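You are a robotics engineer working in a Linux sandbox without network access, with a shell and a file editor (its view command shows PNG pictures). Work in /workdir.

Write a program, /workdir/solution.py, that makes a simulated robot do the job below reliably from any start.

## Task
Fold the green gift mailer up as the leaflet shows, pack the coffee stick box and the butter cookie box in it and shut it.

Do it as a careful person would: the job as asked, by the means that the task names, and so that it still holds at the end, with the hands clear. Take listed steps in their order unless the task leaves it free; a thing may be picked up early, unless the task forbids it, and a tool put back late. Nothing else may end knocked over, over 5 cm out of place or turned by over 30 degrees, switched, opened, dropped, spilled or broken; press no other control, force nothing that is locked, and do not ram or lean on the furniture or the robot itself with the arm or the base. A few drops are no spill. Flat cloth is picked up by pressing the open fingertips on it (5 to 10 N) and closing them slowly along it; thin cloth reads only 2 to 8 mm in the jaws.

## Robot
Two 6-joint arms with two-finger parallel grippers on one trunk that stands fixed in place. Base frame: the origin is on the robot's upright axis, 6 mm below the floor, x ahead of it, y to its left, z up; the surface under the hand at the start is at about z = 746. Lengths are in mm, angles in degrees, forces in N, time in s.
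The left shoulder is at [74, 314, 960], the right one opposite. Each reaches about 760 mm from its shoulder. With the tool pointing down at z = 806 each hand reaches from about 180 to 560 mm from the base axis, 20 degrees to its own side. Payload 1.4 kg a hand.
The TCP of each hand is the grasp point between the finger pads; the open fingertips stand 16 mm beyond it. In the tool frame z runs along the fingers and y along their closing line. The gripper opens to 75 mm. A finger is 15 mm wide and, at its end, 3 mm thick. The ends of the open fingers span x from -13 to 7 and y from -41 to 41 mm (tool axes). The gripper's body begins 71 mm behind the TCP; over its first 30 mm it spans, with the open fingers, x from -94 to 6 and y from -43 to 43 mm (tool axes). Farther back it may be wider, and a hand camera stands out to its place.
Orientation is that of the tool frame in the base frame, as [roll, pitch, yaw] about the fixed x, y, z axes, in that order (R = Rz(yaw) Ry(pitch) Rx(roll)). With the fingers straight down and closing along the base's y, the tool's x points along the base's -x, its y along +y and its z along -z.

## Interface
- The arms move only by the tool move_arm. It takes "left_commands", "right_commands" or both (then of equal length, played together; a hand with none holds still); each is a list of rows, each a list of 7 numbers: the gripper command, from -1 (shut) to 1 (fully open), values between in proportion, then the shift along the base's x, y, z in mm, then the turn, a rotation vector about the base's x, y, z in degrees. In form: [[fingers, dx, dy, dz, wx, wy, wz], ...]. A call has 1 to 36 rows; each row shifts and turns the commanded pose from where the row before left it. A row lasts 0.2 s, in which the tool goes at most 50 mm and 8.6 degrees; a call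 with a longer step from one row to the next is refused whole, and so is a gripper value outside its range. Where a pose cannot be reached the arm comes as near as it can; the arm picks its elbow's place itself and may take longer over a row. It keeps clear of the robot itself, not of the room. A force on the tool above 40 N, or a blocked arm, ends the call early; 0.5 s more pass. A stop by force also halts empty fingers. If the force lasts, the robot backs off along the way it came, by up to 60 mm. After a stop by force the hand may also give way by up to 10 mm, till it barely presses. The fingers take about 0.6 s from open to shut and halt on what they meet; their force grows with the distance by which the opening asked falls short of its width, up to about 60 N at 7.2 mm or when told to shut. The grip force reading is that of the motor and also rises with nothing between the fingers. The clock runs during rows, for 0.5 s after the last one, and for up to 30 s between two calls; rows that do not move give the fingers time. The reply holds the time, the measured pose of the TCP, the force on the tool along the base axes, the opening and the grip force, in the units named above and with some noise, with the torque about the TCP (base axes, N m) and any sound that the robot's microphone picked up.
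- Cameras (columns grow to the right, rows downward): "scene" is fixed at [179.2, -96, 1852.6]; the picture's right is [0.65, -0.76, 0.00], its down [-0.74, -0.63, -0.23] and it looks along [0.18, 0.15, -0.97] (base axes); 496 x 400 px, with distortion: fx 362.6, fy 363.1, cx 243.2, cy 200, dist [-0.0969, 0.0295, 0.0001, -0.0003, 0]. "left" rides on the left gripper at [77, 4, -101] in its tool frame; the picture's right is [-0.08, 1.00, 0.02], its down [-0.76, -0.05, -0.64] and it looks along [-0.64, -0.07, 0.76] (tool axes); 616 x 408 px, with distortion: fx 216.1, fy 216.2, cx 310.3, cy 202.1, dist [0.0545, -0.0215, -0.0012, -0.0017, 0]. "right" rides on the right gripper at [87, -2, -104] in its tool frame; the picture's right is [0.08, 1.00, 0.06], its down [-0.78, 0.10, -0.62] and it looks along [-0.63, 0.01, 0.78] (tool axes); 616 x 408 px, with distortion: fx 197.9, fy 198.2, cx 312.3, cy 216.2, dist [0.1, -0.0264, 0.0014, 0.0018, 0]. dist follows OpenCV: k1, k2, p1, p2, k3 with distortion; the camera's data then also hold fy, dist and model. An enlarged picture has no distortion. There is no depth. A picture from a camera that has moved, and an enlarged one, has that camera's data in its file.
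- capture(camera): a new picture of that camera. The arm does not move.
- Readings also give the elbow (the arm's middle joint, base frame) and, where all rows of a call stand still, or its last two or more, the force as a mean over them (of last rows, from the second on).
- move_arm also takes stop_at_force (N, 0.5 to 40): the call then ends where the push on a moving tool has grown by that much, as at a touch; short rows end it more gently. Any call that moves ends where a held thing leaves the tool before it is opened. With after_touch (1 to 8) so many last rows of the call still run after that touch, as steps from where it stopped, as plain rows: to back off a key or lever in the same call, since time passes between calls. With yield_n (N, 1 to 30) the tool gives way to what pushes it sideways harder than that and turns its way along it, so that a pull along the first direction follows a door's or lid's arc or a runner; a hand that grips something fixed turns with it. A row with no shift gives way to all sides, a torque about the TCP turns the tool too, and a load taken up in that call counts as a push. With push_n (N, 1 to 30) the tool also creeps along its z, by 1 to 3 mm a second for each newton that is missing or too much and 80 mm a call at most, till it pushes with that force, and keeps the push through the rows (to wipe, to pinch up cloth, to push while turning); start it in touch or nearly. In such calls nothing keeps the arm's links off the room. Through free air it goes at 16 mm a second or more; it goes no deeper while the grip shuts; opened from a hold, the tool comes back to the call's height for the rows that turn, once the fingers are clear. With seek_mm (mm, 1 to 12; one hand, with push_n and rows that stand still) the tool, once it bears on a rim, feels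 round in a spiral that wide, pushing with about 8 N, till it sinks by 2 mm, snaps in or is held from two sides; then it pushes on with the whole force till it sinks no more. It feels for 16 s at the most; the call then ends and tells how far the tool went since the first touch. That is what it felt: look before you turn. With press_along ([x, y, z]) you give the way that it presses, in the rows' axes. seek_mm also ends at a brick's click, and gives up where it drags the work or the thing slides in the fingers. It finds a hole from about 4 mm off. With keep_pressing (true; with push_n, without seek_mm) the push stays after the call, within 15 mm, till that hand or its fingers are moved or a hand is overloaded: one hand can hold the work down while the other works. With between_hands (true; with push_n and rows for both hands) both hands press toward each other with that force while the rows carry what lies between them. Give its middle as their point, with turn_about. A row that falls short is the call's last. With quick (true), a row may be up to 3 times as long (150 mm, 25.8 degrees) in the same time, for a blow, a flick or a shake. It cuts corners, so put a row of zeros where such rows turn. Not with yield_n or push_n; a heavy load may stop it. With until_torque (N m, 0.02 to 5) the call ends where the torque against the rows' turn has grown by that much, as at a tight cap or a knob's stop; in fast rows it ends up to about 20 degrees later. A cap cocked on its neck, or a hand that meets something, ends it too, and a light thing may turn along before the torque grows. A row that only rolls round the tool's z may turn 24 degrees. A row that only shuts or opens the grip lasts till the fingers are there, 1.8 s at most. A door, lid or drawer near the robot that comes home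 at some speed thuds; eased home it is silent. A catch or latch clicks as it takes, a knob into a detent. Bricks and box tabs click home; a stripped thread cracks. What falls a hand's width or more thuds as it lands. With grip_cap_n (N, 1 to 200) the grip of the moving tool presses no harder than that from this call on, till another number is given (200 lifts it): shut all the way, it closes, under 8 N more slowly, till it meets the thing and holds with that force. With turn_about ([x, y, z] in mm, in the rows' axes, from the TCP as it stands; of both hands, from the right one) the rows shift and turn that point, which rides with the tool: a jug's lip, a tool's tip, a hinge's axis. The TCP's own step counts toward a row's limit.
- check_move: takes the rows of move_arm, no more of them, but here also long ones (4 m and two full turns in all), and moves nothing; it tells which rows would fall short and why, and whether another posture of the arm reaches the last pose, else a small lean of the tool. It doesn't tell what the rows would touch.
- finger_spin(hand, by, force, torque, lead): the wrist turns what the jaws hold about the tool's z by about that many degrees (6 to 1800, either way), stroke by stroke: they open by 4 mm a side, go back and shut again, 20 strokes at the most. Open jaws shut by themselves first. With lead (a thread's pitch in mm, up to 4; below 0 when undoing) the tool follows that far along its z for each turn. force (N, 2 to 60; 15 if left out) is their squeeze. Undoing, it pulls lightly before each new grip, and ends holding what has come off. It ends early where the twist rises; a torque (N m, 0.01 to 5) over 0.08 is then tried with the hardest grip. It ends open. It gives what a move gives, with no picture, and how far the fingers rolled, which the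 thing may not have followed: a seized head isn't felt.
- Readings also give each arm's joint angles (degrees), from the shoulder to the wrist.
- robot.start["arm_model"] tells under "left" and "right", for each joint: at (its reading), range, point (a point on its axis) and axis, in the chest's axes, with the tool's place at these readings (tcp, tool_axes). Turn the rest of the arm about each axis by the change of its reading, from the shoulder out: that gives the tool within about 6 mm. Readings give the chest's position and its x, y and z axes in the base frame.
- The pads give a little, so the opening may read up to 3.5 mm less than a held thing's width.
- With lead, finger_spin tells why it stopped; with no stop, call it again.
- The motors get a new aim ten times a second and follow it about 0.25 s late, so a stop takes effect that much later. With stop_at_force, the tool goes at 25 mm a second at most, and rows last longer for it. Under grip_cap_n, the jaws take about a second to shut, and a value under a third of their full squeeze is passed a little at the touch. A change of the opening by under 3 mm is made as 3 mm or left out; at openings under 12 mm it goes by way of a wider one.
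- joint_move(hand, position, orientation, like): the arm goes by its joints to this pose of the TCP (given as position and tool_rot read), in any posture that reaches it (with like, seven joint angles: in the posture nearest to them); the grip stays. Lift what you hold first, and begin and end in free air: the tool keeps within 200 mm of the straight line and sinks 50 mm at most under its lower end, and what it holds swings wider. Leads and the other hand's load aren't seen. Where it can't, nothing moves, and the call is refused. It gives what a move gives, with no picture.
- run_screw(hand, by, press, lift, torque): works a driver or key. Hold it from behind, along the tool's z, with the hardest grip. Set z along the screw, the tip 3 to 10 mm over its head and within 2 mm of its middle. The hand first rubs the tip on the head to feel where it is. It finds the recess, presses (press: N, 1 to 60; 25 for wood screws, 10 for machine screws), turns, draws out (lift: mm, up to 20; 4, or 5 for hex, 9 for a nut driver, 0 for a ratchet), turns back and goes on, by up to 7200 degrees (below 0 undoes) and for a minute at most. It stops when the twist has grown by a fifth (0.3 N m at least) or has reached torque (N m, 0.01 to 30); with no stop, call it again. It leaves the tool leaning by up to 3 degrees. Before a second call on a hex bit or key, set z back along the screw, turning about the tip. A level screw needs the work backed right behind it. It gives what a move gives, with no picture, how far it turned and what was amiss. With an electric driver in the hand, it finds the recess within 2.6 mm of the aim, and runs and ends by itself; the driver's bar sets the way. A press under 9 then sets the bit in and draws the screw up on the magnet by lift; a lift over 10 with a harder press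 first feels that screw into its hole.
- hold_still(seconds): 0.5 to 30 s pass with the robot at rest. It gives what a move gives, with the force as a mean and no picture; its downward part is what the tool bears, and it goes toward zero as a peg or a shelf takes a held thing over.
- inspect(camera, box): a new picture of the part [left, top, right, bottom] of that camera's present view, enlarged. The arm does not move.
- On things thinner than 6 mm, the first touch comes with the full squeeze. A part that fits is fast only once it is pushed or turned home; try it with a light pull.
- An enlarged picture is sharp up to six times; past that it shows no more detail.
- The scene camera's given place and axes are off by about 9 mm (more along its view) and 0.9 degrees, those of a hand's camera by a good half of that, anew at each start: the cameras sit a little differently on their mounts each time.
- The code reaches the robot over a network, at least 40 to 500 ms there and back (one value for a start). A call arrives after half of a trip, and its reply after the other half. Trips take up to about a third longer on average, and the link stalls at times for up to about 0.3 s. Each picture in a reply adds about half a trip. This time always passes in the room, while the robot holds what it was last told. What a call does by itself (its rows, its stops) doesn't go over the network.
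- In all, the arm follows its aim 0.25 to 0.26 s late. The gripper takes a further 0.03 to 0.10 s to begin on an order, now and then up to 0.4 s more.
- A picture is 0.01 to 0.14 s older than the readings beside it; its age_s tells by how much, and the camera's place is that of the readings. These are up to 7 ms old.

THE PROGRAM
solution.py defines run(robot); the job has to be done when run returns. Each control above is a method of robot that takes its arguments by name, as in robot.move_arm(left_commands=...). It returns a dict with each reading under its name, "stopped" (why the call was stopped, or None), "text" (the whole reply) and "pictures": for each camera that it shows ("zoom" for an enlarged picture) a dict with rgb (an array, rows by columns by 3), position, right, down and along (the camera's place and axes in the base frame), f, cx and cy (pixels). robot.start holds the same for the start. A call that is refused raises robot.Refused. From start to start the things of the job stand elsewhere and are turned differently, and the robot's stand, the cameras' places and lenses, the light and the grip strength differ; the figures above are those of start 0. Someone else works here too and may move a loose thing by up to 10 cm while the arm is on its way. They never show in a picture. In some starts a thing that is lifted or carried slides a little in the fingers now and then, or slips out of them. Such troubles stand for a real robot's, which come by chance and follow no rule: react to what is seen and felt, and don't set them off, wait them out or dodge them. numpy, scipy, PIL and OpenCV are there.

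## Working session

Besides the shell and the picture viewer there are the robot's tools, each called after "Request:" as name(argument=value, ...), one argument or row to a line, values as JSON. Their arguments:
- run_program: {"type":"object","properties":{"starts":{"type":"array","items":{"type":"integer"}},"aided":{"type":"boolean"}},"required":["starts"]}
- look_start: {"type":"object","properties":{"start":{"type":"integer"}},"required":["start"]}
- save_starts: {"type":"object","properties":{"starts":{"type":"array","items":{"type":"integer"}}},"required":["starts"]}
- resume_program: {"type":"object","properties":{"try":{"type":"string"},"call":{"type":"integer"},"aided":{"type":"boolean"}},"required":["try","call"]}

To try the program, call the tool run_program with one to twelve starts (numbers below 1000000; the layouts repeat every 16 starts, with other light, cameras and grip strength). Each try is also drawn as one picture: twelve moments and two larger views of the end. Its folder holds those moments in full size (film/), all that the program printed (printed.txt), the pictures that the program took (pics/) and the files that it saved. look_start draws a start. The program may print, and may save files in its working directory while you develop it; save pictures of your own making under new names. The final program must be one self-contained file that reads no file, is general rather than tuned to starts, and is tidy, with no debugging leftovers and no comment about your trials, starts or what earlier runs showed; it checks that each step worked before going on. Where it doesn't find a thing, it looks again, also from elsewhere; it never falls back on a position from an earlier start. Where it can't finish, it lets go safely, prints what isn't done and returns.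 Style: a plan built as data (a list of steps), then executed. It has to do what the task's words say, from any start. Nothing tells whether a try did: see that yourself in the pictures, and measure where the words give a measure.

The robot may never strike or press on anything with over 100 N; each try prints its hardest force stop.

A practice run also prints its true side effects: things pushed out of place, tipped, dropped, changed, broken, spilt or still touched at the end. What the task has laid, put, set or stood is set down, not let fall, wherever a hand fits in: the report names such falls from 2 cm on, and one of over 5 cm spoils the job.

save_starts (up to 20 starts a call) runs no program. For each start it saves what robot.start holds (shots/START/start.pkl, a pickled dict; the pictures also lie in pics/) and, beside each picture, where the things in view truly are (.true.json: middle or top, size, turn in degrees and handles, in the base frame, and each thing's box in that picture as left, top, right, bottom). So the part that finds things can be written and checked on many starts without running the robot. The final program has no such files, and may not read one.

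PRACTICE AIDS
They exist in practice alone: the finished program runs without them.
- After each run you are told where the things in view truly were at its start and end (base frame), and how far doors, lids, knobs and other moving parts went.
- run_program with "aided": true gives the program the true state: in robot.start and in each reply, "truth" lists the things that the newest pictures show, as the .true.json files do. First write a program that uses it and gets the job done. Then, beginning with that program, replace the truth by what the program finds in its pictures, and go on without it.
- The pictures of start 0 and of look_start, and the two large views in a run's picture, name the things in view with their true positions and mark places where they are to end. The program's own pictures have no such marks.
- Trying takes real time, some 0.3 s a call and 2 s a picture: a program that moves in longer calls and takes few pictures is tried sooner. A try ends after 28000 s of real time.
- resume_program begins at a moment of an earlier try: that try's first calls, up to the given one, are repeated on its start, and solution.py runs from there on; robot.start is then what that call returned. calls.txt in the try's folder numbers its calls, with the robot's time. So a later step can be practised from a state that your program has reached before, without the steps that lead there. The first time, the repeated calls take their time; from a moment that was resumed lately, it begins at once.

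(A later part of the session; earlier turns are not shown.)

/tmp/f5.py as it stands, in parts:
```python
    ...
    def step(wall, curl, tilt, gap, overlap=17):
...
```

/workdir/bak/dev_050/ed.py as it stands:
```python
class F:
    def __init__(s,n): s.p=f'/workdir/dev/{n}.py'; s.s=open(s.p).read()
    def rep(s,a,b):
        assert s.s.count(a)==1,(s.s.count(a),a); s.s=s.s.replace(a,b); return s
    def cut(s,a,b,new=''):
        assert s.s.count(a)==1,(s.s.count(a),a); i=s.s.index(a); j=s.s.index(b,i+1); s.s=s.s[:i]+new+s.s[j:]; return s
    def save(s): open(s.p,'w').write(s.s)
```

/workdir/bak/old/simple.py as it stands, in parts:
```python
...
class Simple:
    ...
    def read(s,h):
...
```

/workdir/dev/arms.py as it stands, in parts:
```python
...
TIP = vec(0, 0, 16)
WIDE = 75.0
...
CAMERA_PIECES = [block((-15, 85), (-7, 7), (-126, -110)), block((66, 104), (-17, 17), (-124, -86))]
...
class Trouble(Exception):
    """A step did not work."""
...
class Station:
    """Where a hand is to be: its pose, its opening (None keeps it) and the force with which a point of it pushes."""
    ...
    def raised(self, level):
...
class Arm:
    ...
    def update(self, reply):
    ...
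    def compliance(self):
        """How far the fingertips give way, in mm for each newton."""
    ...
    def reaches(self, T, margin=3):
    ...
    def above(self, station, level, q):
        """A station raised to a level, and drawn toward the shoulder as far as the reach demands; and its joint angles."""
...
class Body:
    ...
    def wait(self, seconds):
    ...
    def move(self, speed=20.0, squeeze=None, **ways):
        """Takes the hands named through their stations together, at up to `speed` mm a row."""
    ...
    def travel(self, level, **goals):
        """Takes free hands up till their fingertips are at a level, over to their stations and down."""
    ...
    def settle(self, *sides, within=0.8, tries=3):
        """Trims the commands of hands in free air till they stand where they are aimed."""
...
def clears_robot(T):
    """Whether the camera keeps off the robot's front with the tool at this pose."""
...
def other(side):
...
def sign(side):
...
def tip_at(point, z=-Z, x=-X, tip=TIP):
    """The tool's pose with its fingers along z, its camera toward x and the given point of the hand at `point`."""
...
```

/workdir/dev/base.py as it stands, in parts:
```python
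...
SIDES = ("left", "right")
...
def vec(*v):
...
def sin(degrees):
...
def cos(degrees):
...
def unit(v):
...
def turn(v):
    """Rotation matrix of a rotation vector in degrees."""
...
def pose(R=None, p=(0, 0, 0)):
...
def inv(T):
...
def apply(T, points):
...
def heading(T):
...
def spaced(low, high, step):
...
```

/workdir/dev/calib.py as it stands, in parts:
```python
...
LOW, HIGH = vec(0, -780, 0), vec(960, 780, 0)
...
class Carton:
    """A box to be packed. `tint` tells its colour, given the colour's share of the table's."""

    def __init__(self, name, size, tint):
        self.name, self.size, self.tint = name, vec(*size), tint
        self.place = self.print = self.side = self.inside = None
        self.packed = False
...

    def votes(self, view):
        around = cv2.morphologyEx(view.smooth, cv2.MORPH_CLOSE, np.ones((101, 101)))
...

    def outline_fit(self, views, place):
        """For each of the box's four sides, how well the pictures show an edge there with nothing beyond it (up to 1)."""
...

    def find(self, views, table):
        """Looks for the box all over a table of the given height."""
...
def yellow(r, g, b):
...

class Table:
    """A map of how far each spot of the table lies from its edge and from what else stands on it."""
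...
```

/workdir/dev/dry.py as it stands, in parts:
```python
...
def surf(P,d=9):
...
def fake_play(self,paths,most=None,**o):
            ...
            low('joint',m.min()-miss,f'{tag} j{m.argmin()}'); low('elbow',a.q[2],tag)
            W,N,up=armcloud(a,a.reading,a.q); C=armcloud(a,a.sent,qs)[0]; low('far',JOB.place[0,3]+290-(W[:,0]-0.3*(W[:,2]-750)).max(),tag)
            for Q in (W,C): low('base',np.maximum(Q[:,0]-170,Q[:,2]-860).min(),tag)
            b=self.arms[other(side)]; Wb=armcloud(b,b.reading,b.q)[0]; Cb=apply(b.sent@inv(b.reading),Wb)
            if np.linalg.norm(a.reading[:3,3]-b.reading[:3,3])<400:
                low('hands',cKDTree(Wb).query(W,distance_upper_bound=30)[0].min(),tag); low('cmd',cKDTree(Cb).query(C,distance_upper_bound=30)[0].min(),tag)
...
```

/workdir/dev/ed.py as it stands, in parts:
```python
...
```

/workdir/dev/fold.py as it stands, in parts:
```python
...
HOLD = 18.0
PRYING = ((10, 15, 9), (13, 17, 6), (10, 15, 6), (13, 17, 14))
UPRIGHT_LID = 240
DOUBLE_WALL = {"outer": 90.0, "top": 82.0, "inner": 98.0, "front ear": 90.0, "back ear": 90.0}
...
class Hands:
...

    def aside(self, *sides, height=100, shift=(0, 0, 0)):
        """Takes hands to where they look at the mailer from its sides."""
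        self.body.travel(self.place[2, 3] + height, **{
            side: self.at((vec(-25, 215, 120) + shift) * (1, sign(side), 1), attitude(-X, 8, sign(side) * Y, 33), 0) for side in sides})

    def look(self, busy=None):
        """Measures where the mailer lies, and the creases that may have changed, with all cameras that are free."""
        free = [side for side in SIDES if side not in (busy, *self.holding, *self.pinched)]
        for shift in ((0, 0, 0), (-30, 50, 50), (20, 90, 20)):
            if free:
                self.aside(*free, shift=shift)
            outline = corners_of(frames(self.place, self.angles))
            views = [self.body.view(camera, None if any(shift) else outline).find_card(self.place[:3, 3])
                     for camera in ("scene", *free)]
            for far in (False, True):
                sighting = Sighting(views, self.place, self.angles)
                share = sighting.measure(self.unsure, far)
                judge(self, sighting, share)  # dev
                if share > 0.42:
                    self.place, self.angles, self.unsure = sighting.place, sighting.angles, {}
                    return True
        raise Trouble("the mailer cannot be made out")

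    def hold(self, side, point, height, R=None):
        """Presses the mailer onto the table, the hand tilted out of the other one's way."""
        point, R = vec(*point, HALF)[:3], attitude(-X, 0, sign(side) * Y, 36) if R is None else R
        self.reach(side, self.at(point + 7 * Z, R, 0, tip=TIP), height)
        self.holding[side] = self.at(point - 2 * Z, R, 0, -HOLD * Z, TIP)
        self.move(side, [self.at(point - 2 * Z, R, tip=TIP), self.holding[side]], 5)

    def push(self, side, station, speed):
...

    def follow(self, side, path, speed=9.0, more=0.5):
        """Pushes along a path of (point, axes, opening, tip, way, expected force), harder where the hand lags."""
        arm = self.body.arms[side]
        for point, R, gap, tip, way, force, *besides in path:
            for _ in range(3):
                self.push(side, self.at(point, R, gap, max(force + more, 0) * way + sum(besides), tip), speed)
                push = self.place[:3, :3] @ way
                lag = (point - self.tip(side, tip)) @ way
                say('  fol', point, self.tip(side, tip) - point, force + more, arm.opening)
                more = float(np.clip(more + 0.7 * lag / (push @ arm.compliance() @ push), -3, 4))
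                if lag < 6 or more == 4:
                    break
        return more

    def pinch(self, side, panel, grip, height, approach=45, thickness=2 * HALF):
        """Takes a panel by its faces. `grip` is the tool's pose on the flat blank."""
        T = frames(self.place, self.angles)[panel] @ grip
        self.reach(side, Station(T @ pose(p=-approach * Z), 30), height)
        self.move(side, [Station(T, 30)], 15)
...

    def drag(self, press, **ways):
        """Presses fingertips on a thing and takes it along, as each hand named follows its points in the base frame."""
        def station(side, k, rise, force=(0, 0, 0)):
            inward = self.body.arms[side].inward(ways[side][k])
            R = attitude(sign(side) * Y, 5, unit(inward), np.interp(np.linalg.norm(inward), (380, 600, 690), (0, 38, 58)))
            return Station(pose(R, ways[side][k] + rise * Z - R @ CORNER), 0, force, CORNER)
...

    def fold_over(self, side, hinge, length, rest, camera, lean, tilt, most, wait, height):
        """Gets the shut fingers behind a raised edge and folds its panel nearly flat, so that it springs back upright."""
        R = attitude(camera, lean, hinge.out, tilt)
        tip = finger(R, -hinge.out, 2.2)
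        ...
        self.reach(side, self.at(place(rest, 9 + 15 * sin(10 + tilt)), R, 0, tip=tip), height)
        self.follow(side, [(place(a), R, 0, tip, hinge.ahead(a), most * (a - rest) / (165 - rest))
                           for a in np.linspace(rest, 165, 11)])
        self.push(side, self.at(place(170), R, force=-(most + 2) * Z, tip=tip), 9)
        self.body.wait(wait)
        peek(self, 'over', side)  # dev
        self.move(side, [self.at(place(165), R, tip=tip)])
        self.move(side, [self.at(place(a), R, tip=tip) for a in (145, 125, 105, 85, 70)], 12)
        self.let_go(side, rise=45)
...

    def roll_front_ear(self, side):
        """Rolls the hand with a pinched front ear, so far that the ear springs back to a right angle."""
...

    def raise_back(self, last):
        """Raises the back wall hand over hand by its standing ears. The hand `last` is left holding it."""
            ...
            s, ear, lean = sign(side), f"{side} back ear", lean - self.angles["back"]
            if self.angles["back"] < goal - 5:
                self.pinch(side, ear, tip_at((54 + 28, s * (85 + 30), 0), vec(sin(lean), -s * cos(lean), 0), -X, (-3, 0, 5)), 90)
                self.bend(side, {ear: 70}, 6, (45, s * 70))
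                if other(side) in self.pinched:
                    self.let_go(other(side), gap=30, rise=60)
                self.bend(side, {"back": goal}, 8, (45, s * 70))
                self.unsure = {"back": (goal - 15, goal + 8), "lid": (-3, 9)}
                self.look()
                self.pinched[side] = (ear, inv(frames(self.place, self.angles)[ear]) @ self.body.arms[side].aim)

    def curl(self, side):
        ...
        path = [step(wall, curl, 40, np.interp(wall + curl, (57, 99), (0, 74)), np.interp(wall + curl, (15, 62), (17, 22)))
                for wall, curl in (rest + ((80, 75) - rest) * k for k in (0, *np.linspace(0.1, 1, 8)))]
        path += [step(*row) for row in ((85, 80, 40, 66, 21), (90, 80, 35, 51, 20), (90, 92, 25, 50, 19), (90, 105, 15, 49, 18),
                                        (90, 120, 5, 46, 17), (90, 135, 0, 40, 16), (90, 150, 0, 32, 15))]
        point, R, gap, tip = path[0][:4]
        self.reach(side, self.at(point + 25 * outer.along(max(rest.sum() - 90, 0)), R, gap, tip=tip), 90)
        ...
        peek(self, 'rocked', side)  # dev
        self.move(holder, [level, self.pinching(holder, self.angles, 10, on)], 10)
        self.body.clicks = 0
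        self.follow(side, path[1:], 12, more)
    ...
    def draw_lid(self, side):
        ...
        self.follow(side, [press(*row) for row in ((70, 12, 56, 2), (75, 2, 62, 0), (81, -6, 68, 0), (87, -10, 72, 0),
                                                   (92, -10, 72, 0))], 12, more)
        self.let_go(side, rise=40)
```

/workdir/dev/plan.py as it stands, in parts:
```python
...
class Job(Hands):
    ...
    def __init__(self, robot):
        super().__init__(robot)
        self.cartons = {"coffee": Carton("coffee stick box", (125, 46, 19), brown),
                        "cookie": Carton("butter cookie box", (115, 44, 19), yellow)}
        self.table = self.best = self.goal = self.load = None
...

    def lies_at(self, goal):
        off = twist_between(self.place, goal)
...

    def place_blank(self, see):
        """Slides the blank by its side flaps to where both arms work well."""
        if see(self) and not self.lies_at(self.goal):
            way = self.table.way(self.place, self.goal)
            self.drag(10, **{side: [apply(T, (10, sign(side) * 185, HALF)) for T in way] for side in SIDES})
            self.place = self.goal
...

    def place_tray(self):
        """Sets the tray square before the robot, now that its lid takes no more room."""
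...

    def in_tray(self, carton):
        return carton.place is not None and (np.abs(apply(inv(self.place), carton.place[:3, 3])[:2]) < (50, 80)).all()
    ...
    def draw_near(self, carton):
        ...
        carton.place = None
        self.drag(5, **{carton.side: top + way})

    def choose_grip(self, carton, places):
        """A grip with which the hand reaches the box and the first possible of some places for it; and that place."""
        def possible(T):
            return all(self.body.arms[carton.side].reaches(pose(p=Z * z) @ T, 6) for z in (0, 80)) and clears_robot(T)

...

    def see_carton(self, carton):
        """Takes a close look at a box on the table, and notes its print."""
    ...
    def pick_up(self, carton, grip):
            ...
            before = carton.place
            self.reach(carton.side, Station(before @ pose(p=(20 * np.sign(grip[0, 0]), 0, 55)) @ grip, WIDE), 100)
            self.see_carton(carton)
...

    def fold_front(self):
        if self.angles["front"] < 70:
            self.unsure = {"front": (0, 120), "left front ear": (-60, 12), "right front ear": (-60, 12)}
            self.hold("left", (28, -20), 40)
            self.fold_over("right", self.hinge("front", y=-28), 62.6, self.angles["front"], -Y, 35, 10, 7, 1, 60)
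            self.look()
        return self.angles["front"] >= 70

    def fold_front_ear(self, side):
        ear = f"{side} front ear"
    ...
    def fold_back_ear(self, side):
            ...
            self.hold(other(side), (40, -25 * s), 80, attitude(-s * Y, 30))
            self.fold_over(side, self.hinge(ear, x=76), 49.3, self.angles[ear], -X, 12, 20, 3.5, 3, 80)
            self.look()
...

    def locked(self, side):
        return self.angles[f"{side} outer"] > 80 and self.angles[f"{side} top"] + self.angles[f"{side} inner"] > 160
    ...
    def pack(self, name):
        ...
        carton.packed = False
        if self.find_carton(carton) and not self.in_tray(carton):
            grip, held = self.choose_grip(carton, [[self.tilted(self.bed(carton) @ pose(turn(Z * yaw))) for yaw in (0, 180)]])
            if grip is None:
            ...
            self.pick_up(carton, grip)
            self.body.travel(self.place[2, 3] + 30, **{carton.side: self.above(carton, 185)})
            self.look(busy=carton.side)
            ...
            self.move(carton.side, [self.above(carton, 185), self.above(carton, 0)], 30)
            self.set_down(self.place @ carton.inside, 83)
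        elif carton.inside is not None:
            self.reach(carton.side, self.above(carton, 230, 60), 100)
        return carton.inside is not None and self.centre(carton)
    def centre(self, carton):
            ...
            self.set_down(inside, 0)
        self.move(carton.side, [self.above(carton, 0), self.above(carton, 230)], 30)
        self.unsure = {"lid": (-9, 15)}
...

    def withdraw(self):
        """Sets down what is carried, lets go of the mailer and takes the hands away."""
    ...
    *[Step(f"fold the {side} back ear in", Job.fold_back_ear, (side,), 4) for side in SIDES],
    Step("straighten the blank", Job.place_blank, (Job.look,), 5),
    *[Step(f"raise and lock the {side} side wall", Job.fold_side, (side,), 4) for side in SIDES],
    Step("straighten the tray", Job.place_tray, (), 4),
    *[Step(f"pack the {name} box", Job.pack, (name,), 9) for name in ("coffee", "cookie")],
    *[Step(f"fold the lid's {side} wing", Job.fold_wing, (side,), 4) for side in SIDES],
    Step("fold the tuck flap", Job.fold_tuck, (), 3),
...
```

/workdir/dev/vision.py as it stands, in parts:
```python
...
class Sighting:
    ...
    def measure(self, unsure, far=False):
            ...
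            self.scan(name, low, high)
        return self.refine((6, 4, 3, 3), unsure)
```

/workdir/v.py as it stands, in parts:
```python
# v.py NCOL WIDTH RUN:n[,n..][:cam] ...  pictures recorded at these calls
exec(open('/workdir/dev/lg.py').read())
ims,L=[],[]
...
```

View /workdir/pics/m.png

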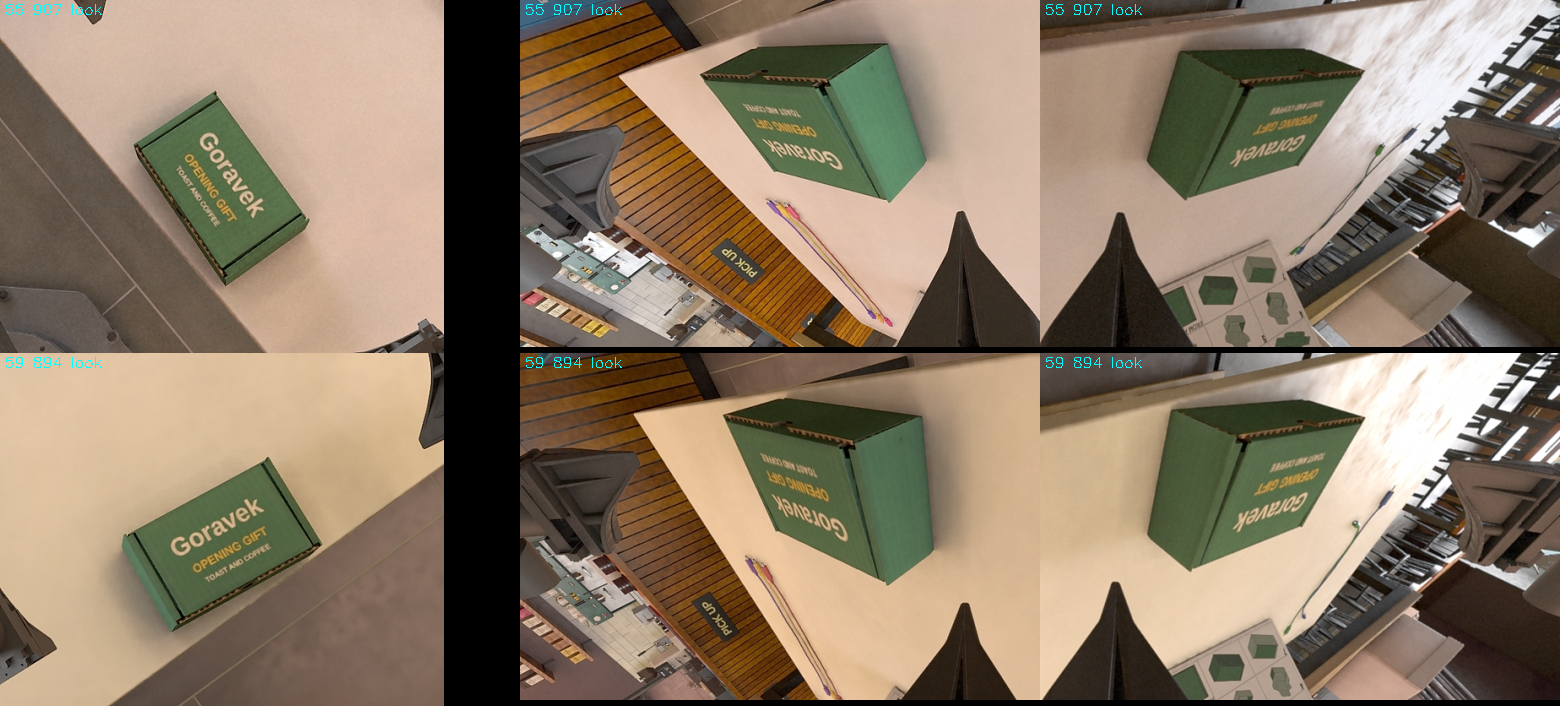

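```bash
cd /workdir
cat > /tmp/e1.py <<'E'
exec(open('/workdir/dev/ed.py').read())
f=F('calib')
f.rep('''    """A box to be packed. `tint` tells its colour, given the colour's share of the table's."""

    def __init__(self, name, size, tint):
        self.name, self.size, self.tint = name, vec(*size), tint
''','''    """A box to be packed, either brown or yellow."""

    def __init__(self, name, size, colour):
        self.name, self.size, self.colour = name, vec(*size), colour
''')
f.cut('    def votes(self, view):','    def outline_fit')
f.cut('    def find(self, views, table):','class Table:','''    def colour_at(self, views, place):
        """Whether a box at this pose looks brown or yellow against the table."""
        balance = 0.0
        for view in views:
            inside = np.zeros_like(view.blocked)
            fill(inside, view.project(self.corners(place, -2)))
            around = cv2.morphologyEx(view.smooth, cv2.MORPH_CLOSE, np.ones((101, 101)))
            r, g, b = ((view.smooth + 3) / (around + 3))[inside > view.blocked].T
            if len(r) > 60:
                balance += np.mean((g < 0.7) & (r < 0.78)) - np.mean((b < 0.8 * r) & (r > 0.74) & (g > 0.7))
        return "brown" if balance > 0 else "yellow"

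    def outline_map(self, edges, yaw, cell):
        """For each spot of a map of edges, how well all four sides of the box's top show round it (up to 2)."""
        ends = self.corners(pose(turn(Z * yaw)))[[4, 6, 2, 0], 1::-1] / cell + 24
        across = cv2.GaussianBlur((edges * np.exp(-2j * np.radians(yaw))).real, (0, 0), 0.7)
        sides = []
        for k in range(4):
            line = cv2.line(np.zeros((49, 49), np.uint8), *np.round(16 * ends[[k, k - 3]]).astype(int), 255, 1, cv2.LINE_AA, 4)
            sides.append((-1) ** k * cv2.filter2D(across, -1, line / line.sum()))
        return np.min(sides, 0) + np.mean(sides, 0)

    def find(self, views, table):
        """Looks for the box all over a table of the given height."""
        edges = edge_map(views, table + self.size[2], 3)
        maps = np.array([self.outline_map(edges, yaw, 3) for yaw in range(0, 180, 4)])
        worth = maps.max(0)
        for _ in range(4):
            _, score, _, (column, row) = cv2.minMaxLoc(worth)
            cv2.circle(worth, (column, row), 13, -2, -1)
            place = pose(turn(Z * 4 * maps[:, row, column].argmax()), LOW + (3 * row, 3 * column, table + self.size[2] / 2))
            say('box', self.name, place[:3, 3], heading(place), score)
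            if score > 0.65 and self.colour_at(views, place) == self.colour:
                self.place = place
                return True
        return False


def edge_map(views, height, cell):
    """The edges that pictures agree on in a level plane, as complex numbers whose phase is twice their normal's direction."""
    total = seen = 0
    for view in views:
        light, valid = view.from_above(np.log(view.smooth + 12), height, LOW, HIGH, cell)
        dx, dy = np.gradient(light, axis=(0, 1))
        edges, valid = ((dx + 1j * dy) ** 2).sum(2), cv2.erode(valid.astype(np.uint8), disc(1))
        total, seen = total + valid * edges / (np.abs(edges) + 0.0036), seen + valid
    return total / (seen + 0.5)


''')
f.save()

f=F('vision')
f.rep('''        return self.refine((6, 4, 3, 3), unsure)''','''        share = self.refine((6, 4, 3, 3), unsure)
        self.angles.update({name: float(np.clip(self.angles[name], low - 3, high + 3)) for name, (low, high) in unsure.items()})
        return share''').save()

f=F('fold')
f.rep('PRYING = ((10, 15, 9), (13, 17, 6), (10, 15, 6), (13, 17, 14))\nUPRIGHT_LID = 240','PRYING = ((13, 17, 5), (17, 22, 5), (22, 26, 5), (17, 17, 5))\nUPRIGHT_LID, ROUND_LID = 240, 320')
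f.cut('    def aside(self','    def look(','''    def aside(self, *sides, height=100, shift=(0, 0, 0)):
        """Takes hands to where they look at the mailer from its sides, not both along the plane of its front wall."""
        x = {"left": -80 if "front" in self.unsure else -25, "right": -25}
        self.body.travel(self.place[2, 3] + height, **{
            side: self.at((vec(x[side], 215, 120) + shift) * (1, sign(side), 1), attitude(-X, 8, sign(side) * Y, 33), 0)
            for side in sides})

    def wide(self, side, T):
        """A pose moved out to the hand's own side, so far that the hand can turn without meeting the upright lid."""
        lacking = (self.angles["back"] > 45) * max(ROUND_LID - sign(side) * apply(inv(self.place) @ T, TIP)[1], 0)
        return pose(p=sign(side) * lacking * self.place[:3, 1]) @ T

    def skirt(self, side, station, height):
        """Takes a hand over the given height and round the upright lid to a station."""
        level = self.place[2, 3] + height
        if self.angles["back"] > 45:
            start, over = self.body.arms[side].station.raised(level), station.raised(level)
            self.move(side, [start, Station(self.wide(side, start.T))], 30)
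            self.body.travel(level, **{side: Station(self.wide(side, over.T), station.gap)})
            self.move(side, [over, station], 30)
        self.reach(side, station, height)

    def clears_mailer(self, T):
        """Whether the open hand keeps off the mailer's raised parts with the tool at this pose."""
        points = np.vstack([apply(P, PANELS[name].points) for name, P in frames(self.place, self.angles).items()])
        points = apply(inv(T), points[points[:, 2] > self.place[2, 3] + 10])
        return not any(((points > piece.min(0) - 10) & (points < piece.max(0) + 10)).all(1).any()
                       for piece in hand_pieces(WIDE) + CAMERA_PIECES)

''')
f.cut('    def follow(self','    def pinch(','''    def follow(self, side, path, speed=9.0, more=0.5):
        """Pushes along a path of (point, axes, opening, tip, way, expected force), harder where the hand lags or strays."""
        arm, shift = self.body.arms[side], np.zeros(3)
        for point, R, gap, tip, way, force, *besides in path:
            for _ in range(3):
                self.push(side, self.at(point + shift, R, gap, max(force + more, 0) * way + sum(besides), tip), speed)
                push, off = self.place[:3, :3] @ way, point - self.tip(side, tip)
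                say('  fol', point, -off, force + more, arm.opening)
                if np.linalg.norm(off) > 28:
                    raise Trouble(f"the {side} hand is off its path")
                lag, astray = off @ way, off - (off @ way) * way
                more = float(np.clip(more + 0.7 * lag / (push @ arm.compliance() @ push), -3, 4))
                shift = np.clip(0.6 * (shift + astray), -12, 12)
                if (lag < 6 or more == 4) and np.linalg.norm(astray) < 9:
                    break
        return more

''')
f.rep('def drag(self, press, **ways):','def drag(self, press, lean, **ways):').rep('attitude(sign(side) * Y, 5, unit(inward)','attitude(sign(side) * Y, lean, unit(inward)')
f.cut('    def fold_over(','        R = attitude(camera, lean, hinge.out, tilt)','''    def fold_over(self, side, hinge, length, rest, goal, camera, lean, tilt, most, wait, height):
        """Gets the shut fingers behind a raised edge and folds its panel so far over that it springs back upright."""
''')
f.cut('        self.follow(side, [(place(a), R, 0, tip, hinge.ahead(a)','        self.body.wait(wait)','''        self.follow(side, [(place(a), R, 0, tip, hinge.ahead(a), most * (a - rest) / (goal - rest)) for a in spaced(rest, goal, 14)])
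''')
f.rep('''        self.move(side, [self.at(place(165), R, tip=tip)])
''','''        self.move(side, [self.at(place(goal - 4), R, tip=tip)])
''').rep('for a in (145, 125, 105, 85, 70)]','for a in (140, 125, 105, 85, 70)]')
f.cut('    def roll_front_ear(','    def raise_back(','''    def pinch_front_ear(self, side):
        """Takes a front ear from above, and tells how far the wrist can roll with it."""
        s, ear = sign(side), f"{side} front ear"

        def possible(grip, angle):
            return self.body.arms[side].reaches(frames(self.place, {"front": 84, ear: angle})[ear] @ grip)

        grips = [tip_at((-54 - 28, s * (85 + 38), 0), X, way * Y) for way in (-s, s)]
        grip = grips[0] if possible(grips[0], self.angles[ear]) else grips[1]
        self.pinch(side, ear, grip, 80)
        return max((angle for angle in range(42, 163, 4) if possible(grip, angle)), default=self.angles[ear])

    def roll_front_ear(self, side):
        """Rolls the hand with a pinched front ear, so far that the ear springs back to a right angle."""
        ear, wall, on = f"{side} front ear", self.angles["front"], (-50, sign(side) * 55)
        most = self.pinch_front_ear(side)
        self.bend(side, {"front": 80}, 8, on)
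        self.bend(side, {ear: most}, 8, on)
        self.body.wait(3)
        self.bend(side, {ear: 0.58 * most}, 8, on)
        self.bend(side, {"front": min(wall, 88)}, 4, on)
        self.let_go(side, gap=30, rise=55)

    def holds_back(self, side):
        return side in self.pinched and self.pinched[side][0] == f"{side} back ear" and self.body.arms[side].opening > 0.8

''')
f.cut('            if self.angles["back"] < goal - 5:','                self.bend(side, {"back": goal}','''            if self.angles["back"] < goal - 5:
                self.unsure = {"back": (0, 96), "lid": (-3, 9), ear: (60, 108)}
                if not self.holds_back(side):
                    grip = tip_at((54 + 28, s * (85 + 30), 0), vec(sin(lean), -s * cos(lean), 0), -X, (-3, 0, 5))
                    self.pinch(side, ear, grip, 90)
                self.bend(side, {ear: 70}, 6, (45, s * 70))
                if other(side) in self.pinched:
                    self.let_go(other(side), gap=30, rise=60)
                    self.angles[f"{other(side)} back ear"] = 86.0
''')
f.rep('''self.unsure = {"back": (goal - 15, goal + 8), "lid": (-3, 9)}''','''self.unsure = {"back": (goal - 15, goal + 8), "lid": (-3, 9), f"{other(side)} back ear": (69, 99)}''')
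f.cut('                for wall, curl in (rest + ((80, 75)','        point, R, gap, tip = path[0][:4]','''                for wall, curl in (rest + ((80, 68) - rest) * k for k in (0, *np.linspace(0.1, 1, 8)))]
        path += [step(*row) for row in ((85, 66, 40, 68, 21), (90, 66, 40, 56, 21), (90, 78, 35, 51, 20), (90, 92, 25, 50, 19),
                                        (90, 105, 15, 49, 18), (90, 120, 5, 46, 17), (90, 135, 0, 40, 16), (90, 150, 0, 32, 15))]
''')
f.rep('''        self.move(holder, [level, self.pinching(holder, self.angles, 10, on)], 10)
''','''        self.holding[holder] = self.pinching(holder, self.angles, 12, on)
        self.move(holder, [level, self.holding[holder]], 10)
''')
f.rep('''(92, -10, 72, 0))], 12, more)
''','''(92, -10, 72, 0), (96, -10, 72, 0))], 12, more)
        self.body.wait(20)
''')
f.save()

f=F('plan')
f.rep('(125, 46, 19), brown)','(125, 46, 19), "brown")').rep('(115, 44, 19), yellow)','(115, 44, 19), "yellow")')
f.cut('    def lies_at(','    def place_blank','''    def in_place(self, slack=1):
        off = twist_between(self.place, self.goal)
        say('  off', off[[0, 1, 5]])
        return np.linalg.norm(off[:2] / (10, 14)) < slack and abs(off[5]) < 3 * slack

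''')
f.s=f.s.replace('self.lies_at(self.goal)','self.in_place()')
f.rep('self.drag(10, **','self.drag(10, 5, **')
f.cut('    def place_tray(','    def in_tray','''    def place_tray(self, slack, busy=None):
        """Sets the tray square before the robot, now that its lid takes no more room."""
        side = other(busy or "left")
        if not self.table.lack(apply(self.best, PANELS["floor"].outline), 15):
            self.goal = self.best
        if not self.in_place(slack):
            self.hold_wall(side)
            self.place = self.goal
            self.move(side, [self.pinching(side, self.angles)], 8)
            self.body.settle(side, within=2)
        if self.pinched:
            self.let_go(*self.pinched, gap=30, rise=60)
            self.look(busy)
        return self.in_place(slack)

''')
f.rep('''        self.drag(5, **{carton.side: top + way})''','''        if self.angles["back"] > 45:
            self.move(carton.side, [Station(self.wide(carton.side, self.body.arms[carton.side].aim))], 30)
        self.drag(5, 5 + 28 * (self.angles["back"] > 45), **{carton.side: top + way})''')
f.cut('        def possible(T):\n            return all(self.body.arms[carton.side]','    def see_carton','''        def approach(T):
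            return [T, pose(p=80 * Z) @ T, self.wide(carton.side, pose(p=80 * Z) @ T)]

        def possible(T):
            return all(self.body.arms[carton.side].reaches(P, 6) for P in approach(T)) and clears_robot(T)

        grips = [grip for grip in carton.grips()
                 if possible(carton.place @ grip) and all(map(self.clears_mailer, approach(carton.place @ grip)))]
        return next(((grip, place) for choice in places for grip in grips for place in choice if possible(place @ grip)), (None, None))

''')
f.rep('self.reach(carton.side, Station(before @ pose','self.skirt(carton.side, Station(before @ pose')
f.rep('''        if self.find_carton(carton) and not self.in_tray(carton):
''','''        self.place_tray(3)
        if self.find_carton(carton) and not self.in_tray(carton):
''')
f.cut('            self.body.travel(self.place[2, 3] + 30, **{carton.side: self.above(carton, 185)})','            self.set_down(self.place @ carton.inside, 83)','''            self.skirt(carton.side, self.above(carton, ROUND_LID), 30)
            self.look(carton.side)
            self.place_tray(3, carton.side)
            self.check_load()
            self.move(carton.side, [self.above(carton, ROUND_LID), self.above(carton, 0)], 30)
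''')
f.rep('self.reach(carton.side, self.above(carton, 230, 60), 100)','self.skirt(carton.side, self.above(carton, ROUND_LID, 60), 100)')
f.rep('self.above(carton, 230)], 30)','self.above(carton, ROUND_LID)], 30)')
f.cut('    def fold_front(self):','    def fold_front_ear','''    def fold_front(self):
        if self.angles["front"] < 84:
            self.unsure = {"front": (0, 120), "left front ear": (-45, 0), "right front ear": (-45, 0)}
            self.hold("left", (28, -20), 40)
            self.fold_over("right", self.hinge("front", y=-28), 62.6, self.angles["front"], 167, -Y, 35, 10, 7, 3, 60)
            self.look()
        return self.angles["front"] >= 84

''')
f.rep('self.angles[ear], -X, 12, 20, 3.5, 3, 80)','self.angles[ear], 156, -X, 12, 20, 3.5, 3, 80)')
f.rep('''    def locked(self, side):''','''    def right_front(self):
        """Holds a front wall that leans outward upright till its crease has given."""
        if self.angles["front"] < 80:
            self.unsure = {"front": (self.angles["front"] - 15, 96)}
            self.pinch_front_ear("right")
            self.bend("right", {"front": 96}, 4, (-50, -55))
            self.body.wait(30)
            self.let_go("right", gap=30, rise=55)
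            self.look()
        return self.angles["front"] >= 80

    def locked(self, side):''')
f.cut('    def withdraw(self):','\n\nStep = ','''    def free_hands(self, sides):
        """Sets down what is carried, and lets go of the mailer."""
        if self.load:
            self.set_down(self.load[1], 90)
        for side in sides:
            if side in self.holding or side in self.pinched or self.tip(side)[2] < 100:
                self.let_go(side, gap=max(self.body.arms[side].opening + 8, 30 * (side in self.pinched)), rise=50)

    def withdraw(self):
        self.free_hands(SIDES)
        next(self.overviews())
        return True

    def recover(self):
        """Frees the hands and looks at the mailer. A raised back wall stays held, or the blank would tip over."""
        self.free_hands([side for side in SIDES if not self.holds_back(side)])
        if self.unsure:
            self.look()
''')
f.rep('''    Step("straighten the blank",''','''    Step("set the front wall upright", Job.right_front, (), 6),
    Step("straighten the blank",''')
f.rep('Job.place_tray, (), 4)','Job.place_tray, (1,), 4)')
f.rep('''    *[Step(f"fold the lid's {side} wing"''','''    Step("straighten the full tray", Job.place_tray, (2,), 4),
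    *[Step(f"fold the lid's {side} wing"''')
f.save()
E
python3 /tmp/e1.py && cat > /tmp/b1.py <<'E'
exec(open('/workdir/dev/lg.py').read())
CS=[Carton('coffee stick box',(125,46,19),'brown'),Carton('butter cookie box',(115,44,19),'yellow')]
last=[]
def say(*a): last[:]=a
def err(P,Q): return np.r_[apply(inv(P),Q[:3,3])[:2],(heading(Q)-heading(P)+90)%180-90]
for r in runs(*sys.argv[1:]):
    seen=0; out=[]
    for e in log(r):
        if (e['tag']=='survey' and not seen) or e['tag']=='refind':
            vs=views(e); seen=1
            for c in CS:
                if truebox(e,c.name) is None: continue
                t=time.time(); ok=c.find(vs,742.5)
                out.append(f"{np.abs(err(truebox(e,c.name),c.place)).max():.0f}({last[4]:.2f})" if ok else '-')
    print(r,*out,f'{time.time()-t:.1f}s',end=' | ')
E
python3 /tmp/b1.py '050*' > /tmp/o1 & python3 /tmp/b1.py '049*' '048*' > /tmp/o2; wait; cat /tmp/o1 /tmp/o2; sed -n 70,119p dev/dry.py
```

```text
050_start49 3(1.05) 4(1.18) 1.4s | 050_start52 2(1.13) 7(0.93) 1.4s | 050_start53 1(1.08) 3(0.94) - 2(0.99) - 1(1.26) - 1(1.28) - 1(1.26) 1.5s | 050_start54 2(1.14) 5(1.17) 2(1.03) 5(1.16) 1.4s | 050_start55 3(1.11) 1(1.21) 6(1.05) 3(1.12) 1.5s | 050_start56 2(0.93) 5(1.17) 1.5s | 050_start58 4(0.95) 3(1.06) 1.5s | 050_start59 2(1.16) 2(0.94) 4(1.10) 5(0.97) 1.5s | 050_start61 5(1.01) 4(1.10) 1.4s | 050_start62 4(1.00) 3(1.00) 1.3s | 050_start63 1(0.97) 3(1.07) 1.4s | 049_start0 3(1.13) 2(1.03) - - 1.4s | 049_start11 3(1.15) 3(0.96) 1.4s | 049_start12 4(1.07) 3(1.16) 2(1.11) 4(1.05) 1.4s | 049_start2 3(1.04) 3(1.19) 4(0.77) 6(1.06) 1.4s | 049_start3 3(1.05) 3(1.28) 1.4s | 049_start34 2(1.14) 4(1.02) 1.3s | 049_start4 3(1.11) 4(1.15) 1.4s | 049_start9 4(1.25) 3(0.96) 1.5s | 048_start0 3(1.13) 2(0.99) 1.5s | 048_start2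 3(1.05) 3(1.19) 1.5s | 048_start7 5(1.10) 3(1.16) 1.5s | 048_start9 4(1.24) 3(0.95) 1.4s |         except Trouble as e:
            if 'missed' not in str(e): raise
    return g
Hands.pinch=tolerant(Hands.pinch)
_seat=Hands.seat
def seat(self,side):
    global FLOOR
    FLOOR=9; self.body.arms[side].opening=9
    try: _seat(self,side)
    except Trouble: self.body.clicks=2; _seat(self,side)
    pass; FLOOR=0; return True
Hands.seat=seat; FLOOR=0
def start(x,y=0,h=0,z=745):
    global JOB
    class R: start=layout(0)[0]
    JOB=Job(R); JOB.place=JOB.goal=pose(turn(Z*h),(x,y,z))
    for c,s in zip(JOB.cartons.values(),(1,-1)): c.place=pose(turn(Z*20),(390,y+s*340,z+8))
    JOB.best=pose(p=(max(x,392),0,z)); JOB.table=t=object.__new__(Table); t.shape=(320,520); t.room=np.full(t.shape,99,np.float32)
    return JOB
LIM=dict(far=10,joint=3,elbow=25,base=3,hands=12,cmd=10,table=10,card=3,own=-1)
SKIP=()
def dry(name,f,*a,skip=(),all=False,**nxt):
    global SKIP,NEXT
    NEXT={k.replace('_',' '):v for k,v in nxt.items()}; SKIP=(*skip,*NEXT); MIN.clear()
    try: f(*a)
    except Trouble as e: print('TROUBLE',e)
    out='; '.join(f'{k} {v:.0f} ({i})' for k,(v,i) in MIN.items() if all or v<LIM[k])
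    if out: print(f'  {name}:',out)
def whole(p,only):
    j=start(*p); print(p)
    def go(name,*a,after={},**k):
        if not only or name in only: dry(name,*a,**k)
        else:
            j.angles.update({n.replace('_',' '):v for n,v in k.items() if n!='skip'})
        j.angles.update(after)
    for s in SIDES: go('bp',j.pry_back_ear,s,**{s+'_back_ear':15})
    go('front',j.pry_front,front=20); go('front',j.fold_front,front=88,left_front_ear=-34,right_front_ear=-34)
    for s in SIDES:
        for a in (40,89): go('fe',j.fold_front_ear,s,skip=('front',),**{s+'_front_ear':a})
    for s in SIDES: go('be',j.fold_back_ear,s,**{s+'_back_ear':98})
    j.place=slid(j.place,-9,0,0); go('slide',j.place_blank,fake_look); j.place=j.goal
    for s in SIDES: go('side',j.fold_side,s,skip=[f'{s} outer','left back ear','right back ear'],after={'back':90,'front':90,**{f'{s} {n}':a for n,a in DOUBLE_WALL.items()}})
    go('tray',j.place_tray,skip=('right outer','right front ear','right back ear'))
    for n in j.cartons: go('pack',j.pack,n)
    for s in SIDES: go('wing',j.fold_wing,s,skip=('lid',),**{s+'_wing':91})
    R=('right outer','right front ear','right back ear')
    go('shut',j.fold_tuck,tuck=42,skip=R); go('shut',j.shut,lid=90,tuck=88,skip=R); go('shut',j.withdraw,skip=R)
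if __name__=='__main__':
    for a in sys.argv[1:]:
        if a[0].isdigit(): whole(eval(a),[b for b in sys.argv[1:] if not b[0].isdigit()])
```

```bash
cd /workdir && python3 - <<'E'
exec(open('/workdir/dev/ed.py').read())
f=F('dry')
f.rep("go('tray',j.place_tray,skip","go('tray',j.place_tray,1,skip")
f.rep("**{s+'_back_ear':98})","**{s+'_back_ear':90})\n    j.angles['front']=74; go('fe',j.right_front,front=86)")
f.rep("j.place=slid(j.place,-9,0,0)","j.place=slid(j.place,-12,0,0)")
f.rep("""W,N,up=armcloud(a,a.reading,a.q); C=""","""W,N,up=armcloud(a,a.reading,a.q)
            if JOB.load and JOB.load[0].side==side:
                c,G=JOB.load; B=apply(a.reading@inv(G),surf(c.corners(c.place))); W,N,up=np.vstack([W,B]),np.r_[N,['load']*len(B)],np.r_[up,[False]*len(B)]
            C=""")
f.save()
E
./dr.sh "bp front fe be slide side tray pack wing shut" 392,0,0 362,20,6
cat > /tmp/d2.py <<'E'
__name__='x'
exec(open('/workdir/dev/dry.py').read())
rng=np.random.default_rng(int(sys.argv[1]))
for k in range(14):
    j=start(392); j.angles.update(back=90,front=90,**{f'{s} {n}':a for n,a in DOUBLE_WALL.items() for s in SIDES}); NEXT={}
    j.aside(*SIDES)
    n=('coffee','cookie')[k%2]; c=j.cartons[n]; p=(rng.uniform(300,590),rng.uniform(165,300)*(1,-1)[k%2],753); h=rng.uniform(0,180)
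    c.place=pose(turn(Z*h),p); dn=[]
    j.room_for=lambda c:None; f=Job.draw_near; j.draw_near=lambda c:(dn.append(1),f(j,c))
    dry(f'{n} {vec(*p[:2],h).round()}',j.pack,n)
    if dn: print('drawn',vec(*p[:2],h).round())
E
export OMP_NUM_THREADS=1 OPENBLAS_NUM_THREADS=1; python3 /tmp/d2.py 1 > /tmp/o1 2>&1 & python3 /tmp/d2.py 2 > /tmp/o2 2>&1; wait; cat /tmp/o1 /tmp/o2
```

```text
(392, 0, 0)
  side: card 0 (l:pinch/seat fing-left front ear)
  side: card 0 (l:hold_wall/fold_side rail-lid)
  tray: card 0 (r:let_go/place_tray rail-lid)
  pack: card 0 (l:set_down/pack fing-front)
(362, 20, 6)
  front: base 1 (r:pry/pry_front)
  fe: base 2 (l:bend/roll_front_ear)
  side: card 0 (l:pinch/seat fing-left front ear)
  side: hands 5 (r:follow/curl); card 0 (l:hold_wall/fold_side rail-lid)
  tray: card 0 (r:hold_wall/place_tray rail-lid)
  pack: card 0 (l:set_down/pack fing-front)
  coffee [448. 293.  26.]: card 0 (l:set_down/pack fing-front)
  cookie [ 575. -207.   76.]: card 0 (r:set_down/pack fing-front)
  coffee [540. 220.  99.]: card 0 (l:set_down/pack fing-front)
  cookie [ 308. -267.   97.]: card 0 (r:set_down/pack fing-front)
  coffee [396. 271.  55.]: card 0 (l:set_down/pack fing-front)
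drawn [ 432. -183.   73.]
  coffee [359. 200. 135.]: card 0 (l:set_down/pack fing-front)
  cookie [ 381. -231.  177.]: card 0 (r:set_down/pack fing-front)
drawn [579. 263.  97.]
drawn [ 380. -187.  175.]
drawn [450. 181. 112.]
  cookie [ 525. -248.  165.]: card 0 (r:set_down/pack fing-front)
  coffee [311. 236.  83.]: card 0 (l:set_down/pack fing-front)
  cookie [ 318. -252.  153.]: card 0 (r:set_down/pack fing-front)
  coffee [376. 205. 147.]: card 0 (l:set_down/pack fing-front)
  cookie [ 327. -246.  131.]: card 0 (r:set_down/pack fing-front)
  coffee [354. 172.  49.]: card 0 (l:set_down/pack fing-front)
  cookie [ 491. -241.   27.]: card 0 (r:set_down/pack fing-front)
  coffee [425. 255.  76.]: card 0 (l:set_down/pack fing-front)
  cookie [ 484. -296.  123.]: card 0 (r:set_down/pack fing-front)
  coffee [414. 190.  62.]: card 0 (l:set_down/pack fing-front)
  cookie [ 448. -285.  140.]: card 0 (r:set_down/pack fing-front)
  coffee [392. 290.  85.]: card 0 (l:set_down/pack fing-front)
  cookie [ 501. -179.   19.]: card 0 (r:set_down/pack fing-front)
  coffee [359. 284. 122.]: card 0 (l:set_down/pack fing-front)
  cookie [ 546. -252.   73.]: card 0 (r:set_down/pack fing-front)
  coffee [450. 245. 155.]: card 0 (l:set_down/pack fing-front)
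  cookie [ 427. -285.  110.]: card 0 (r:set_down/pack fing-front)
```

```bash
cd /workdir && ./mk.sh 'MAX_TROUBLE=3\nbrown,yellow="brown","yellow"\ndef patch(job):\n    for c in job.cartons.values(): c.colour=c.tint' runs/050_start49/ck_525.pkl
```

```text
(no output)
```

Request:
resume_program(
  try="050_start49",
  call=525,
  aided=true,
)

```text
start 49: the program ran to its end; ended at 1432 s after 359 calls; force stops 0; side effects: gift mailer left front ear is still touched; gift mailer right back ear is still touched; gift mailer lid is still touched; picture: runs/051_start49/film.png
truly, at the start (base frame, mm): green gift mailer middle [332.0, 165.0, 749.0], turned -98.0 degrees; coffee stick box middle [378.0, 493.0, 757.0], turned -121.0 degrees; green gift mailer inside top [336.0, 165.0, 750.0], turned -98.0 degrees; butter cookie box middle [423.0, -135.0, 757.0], turned 26.0 degrees; yellow station plug middle [569.0, -303.0, 752.0], turned 100.0 degrees; purple station plug middle [575.0, -337.0, 752.0], turned 100.0 degrees; red station plug middle [563.0, -269.0, 752.0], turned 100.0 degrees; green gift mailer left inner wall middle [357.0, 353.0, 749.0], turned to 0.0 degrees (shut 90.0, open 0.0); blue station plug middle [391.0, 685.0, 752.0], turned -80.0 degrees; green gift mailer left front ear middle [263.0, 284.0, 749.0], turned to -0.0 degrees (shut 90.0, open 0.0); green station plug middle [428.0, 642.0, 753.0], turned 142.0 degrees; green gift mailer left wall top middle [353.0, 319.0, 749.0], turned to 0.0 degrees (shut 90.0, open 0.0); green gift mailer left outer wall middle [348.0, 284.0, 749.0], turned to -0.0 degrees (shut 90.0, open 0.0); green gift mailer right inner wall middle [308.0, -22.0, 749.0], turned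 to 0.0 degrees (shut 90.0, open 0.0); green gift mailer right wall top middle [312.0, 12.0, 749.0], turned to 0.0 degrees (shut 90.0, open 0.0); green gift mailer front wall middle [248.0, 177.0, 749.0], turned to 0.0 degrees (shut 90.0, open 0.0)
truly, at the end (base frame, mm): green gift mailer middle [397.0, -1.0, 749.0], turned -87.0 degrees; coffee stick box middle [378.0, 493.0, 757.0], turned -121.0 degrees; green gift mailer inside top [401.0, -1.0, 750.0], turned -87.0 degrees; butter cookie box middle [393.0, -328.0, 757.0], turned 1.0 degrees; green gift mailer right back ear middle [433.0, -93.0, 779.0], turned to 69.5 degrees (shut 90.0, open 0.0); green gift mailer left front ear middle [357.0, 83.0, 782.0], turned to 88.9 degrees (shut 90.0, open 0.0); green gift mailer right outer wall middle [402.0, -121.0, 749.0], turned to 0.5 degrees (shut 90.0, open 0.0); green gift mailer left back ear middle [423.0, 85.0, 779.0], turned to 91.3 degrees (shut 90.0, open 0.0); green gift mailer left outer wall middle [392.0, 119.0, 752.0], turned to 6.1 degrees (shut 90.0, open 0.0); green gift mailer right front ear middle [365.0, -87.0, 782.0], turned to 91.8 degrees (shut 90.0, open 0.0); green gift mailer left inner wall middle [390.0, 144.0, 792.0], turned to 9.5 degrees (shut 90.0, open 0.0); green gift mailer right wall top middle [404.0, -156.0, 749.0], turned to -0.1 degrees (shut 90.0, open 0.0); green gift mailer left wall top middle [390.0, 150.0, 759.0], turned to 85.7 degrees (shut 90.0, open 0.0); green gift mailer right lid wing middle [456.0, -99.0, 864.0], turned to 1.2 degrees (shut 90.0, open 0.0); green gift mailer front wall middle [338.0, -4.0, 779.0], turned to 80.1 degrees (shut 90.0, open 0.0); green gift mailer right inner wall middle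 [405.0, -190.0, 750.0], turned to 0.0 degrees (shut 90.0, open 0.0)
truly, parts that move: green gift mailer left inner wall turns from 90 (shut) to 0 (open) degrees: 0 at the start, 0 to 14.9 on the way, 9.5 at the end; green gift mailer left front ear turns from 90 (shut) to 0 (open) degrees: -0 at the start, -11.6 to 156.9 on the way, 88.9 at the end; green gift mailer left wall top turns from 90 (shut) to 0 (open) degrees: 0 at the start, -0.1 to 149.9 on the way, 85.7 at the end; green gift mailer left outer wall turns from 90 (shut) to 0 (open) degrees: -0 at the start, -0.1 to 22.8 on the way, 6.1 at the end; green gift mailer right inner wall turns from 90 (shut) to 0 (open) degrees: 0 at the start, 0 to 0.1 on the way, 0 at the end; green gift mailer right wall top turns from 90 (shut) to 0 (open) degrees: 0 at the start, -0.1 to 0.1 on the way, -0.1 at the end; green gift mailer front wall turns from 90 (shut) to 0 (open) degrees: 0 at the start, 0 to 139.9 on the way, 80.1 at the end; green gift mailer left back ear turns from 90 (shut) to 0 (open) degrees: 0 at the start, 0 to 155.8 on the way, 91.3 at the end
```

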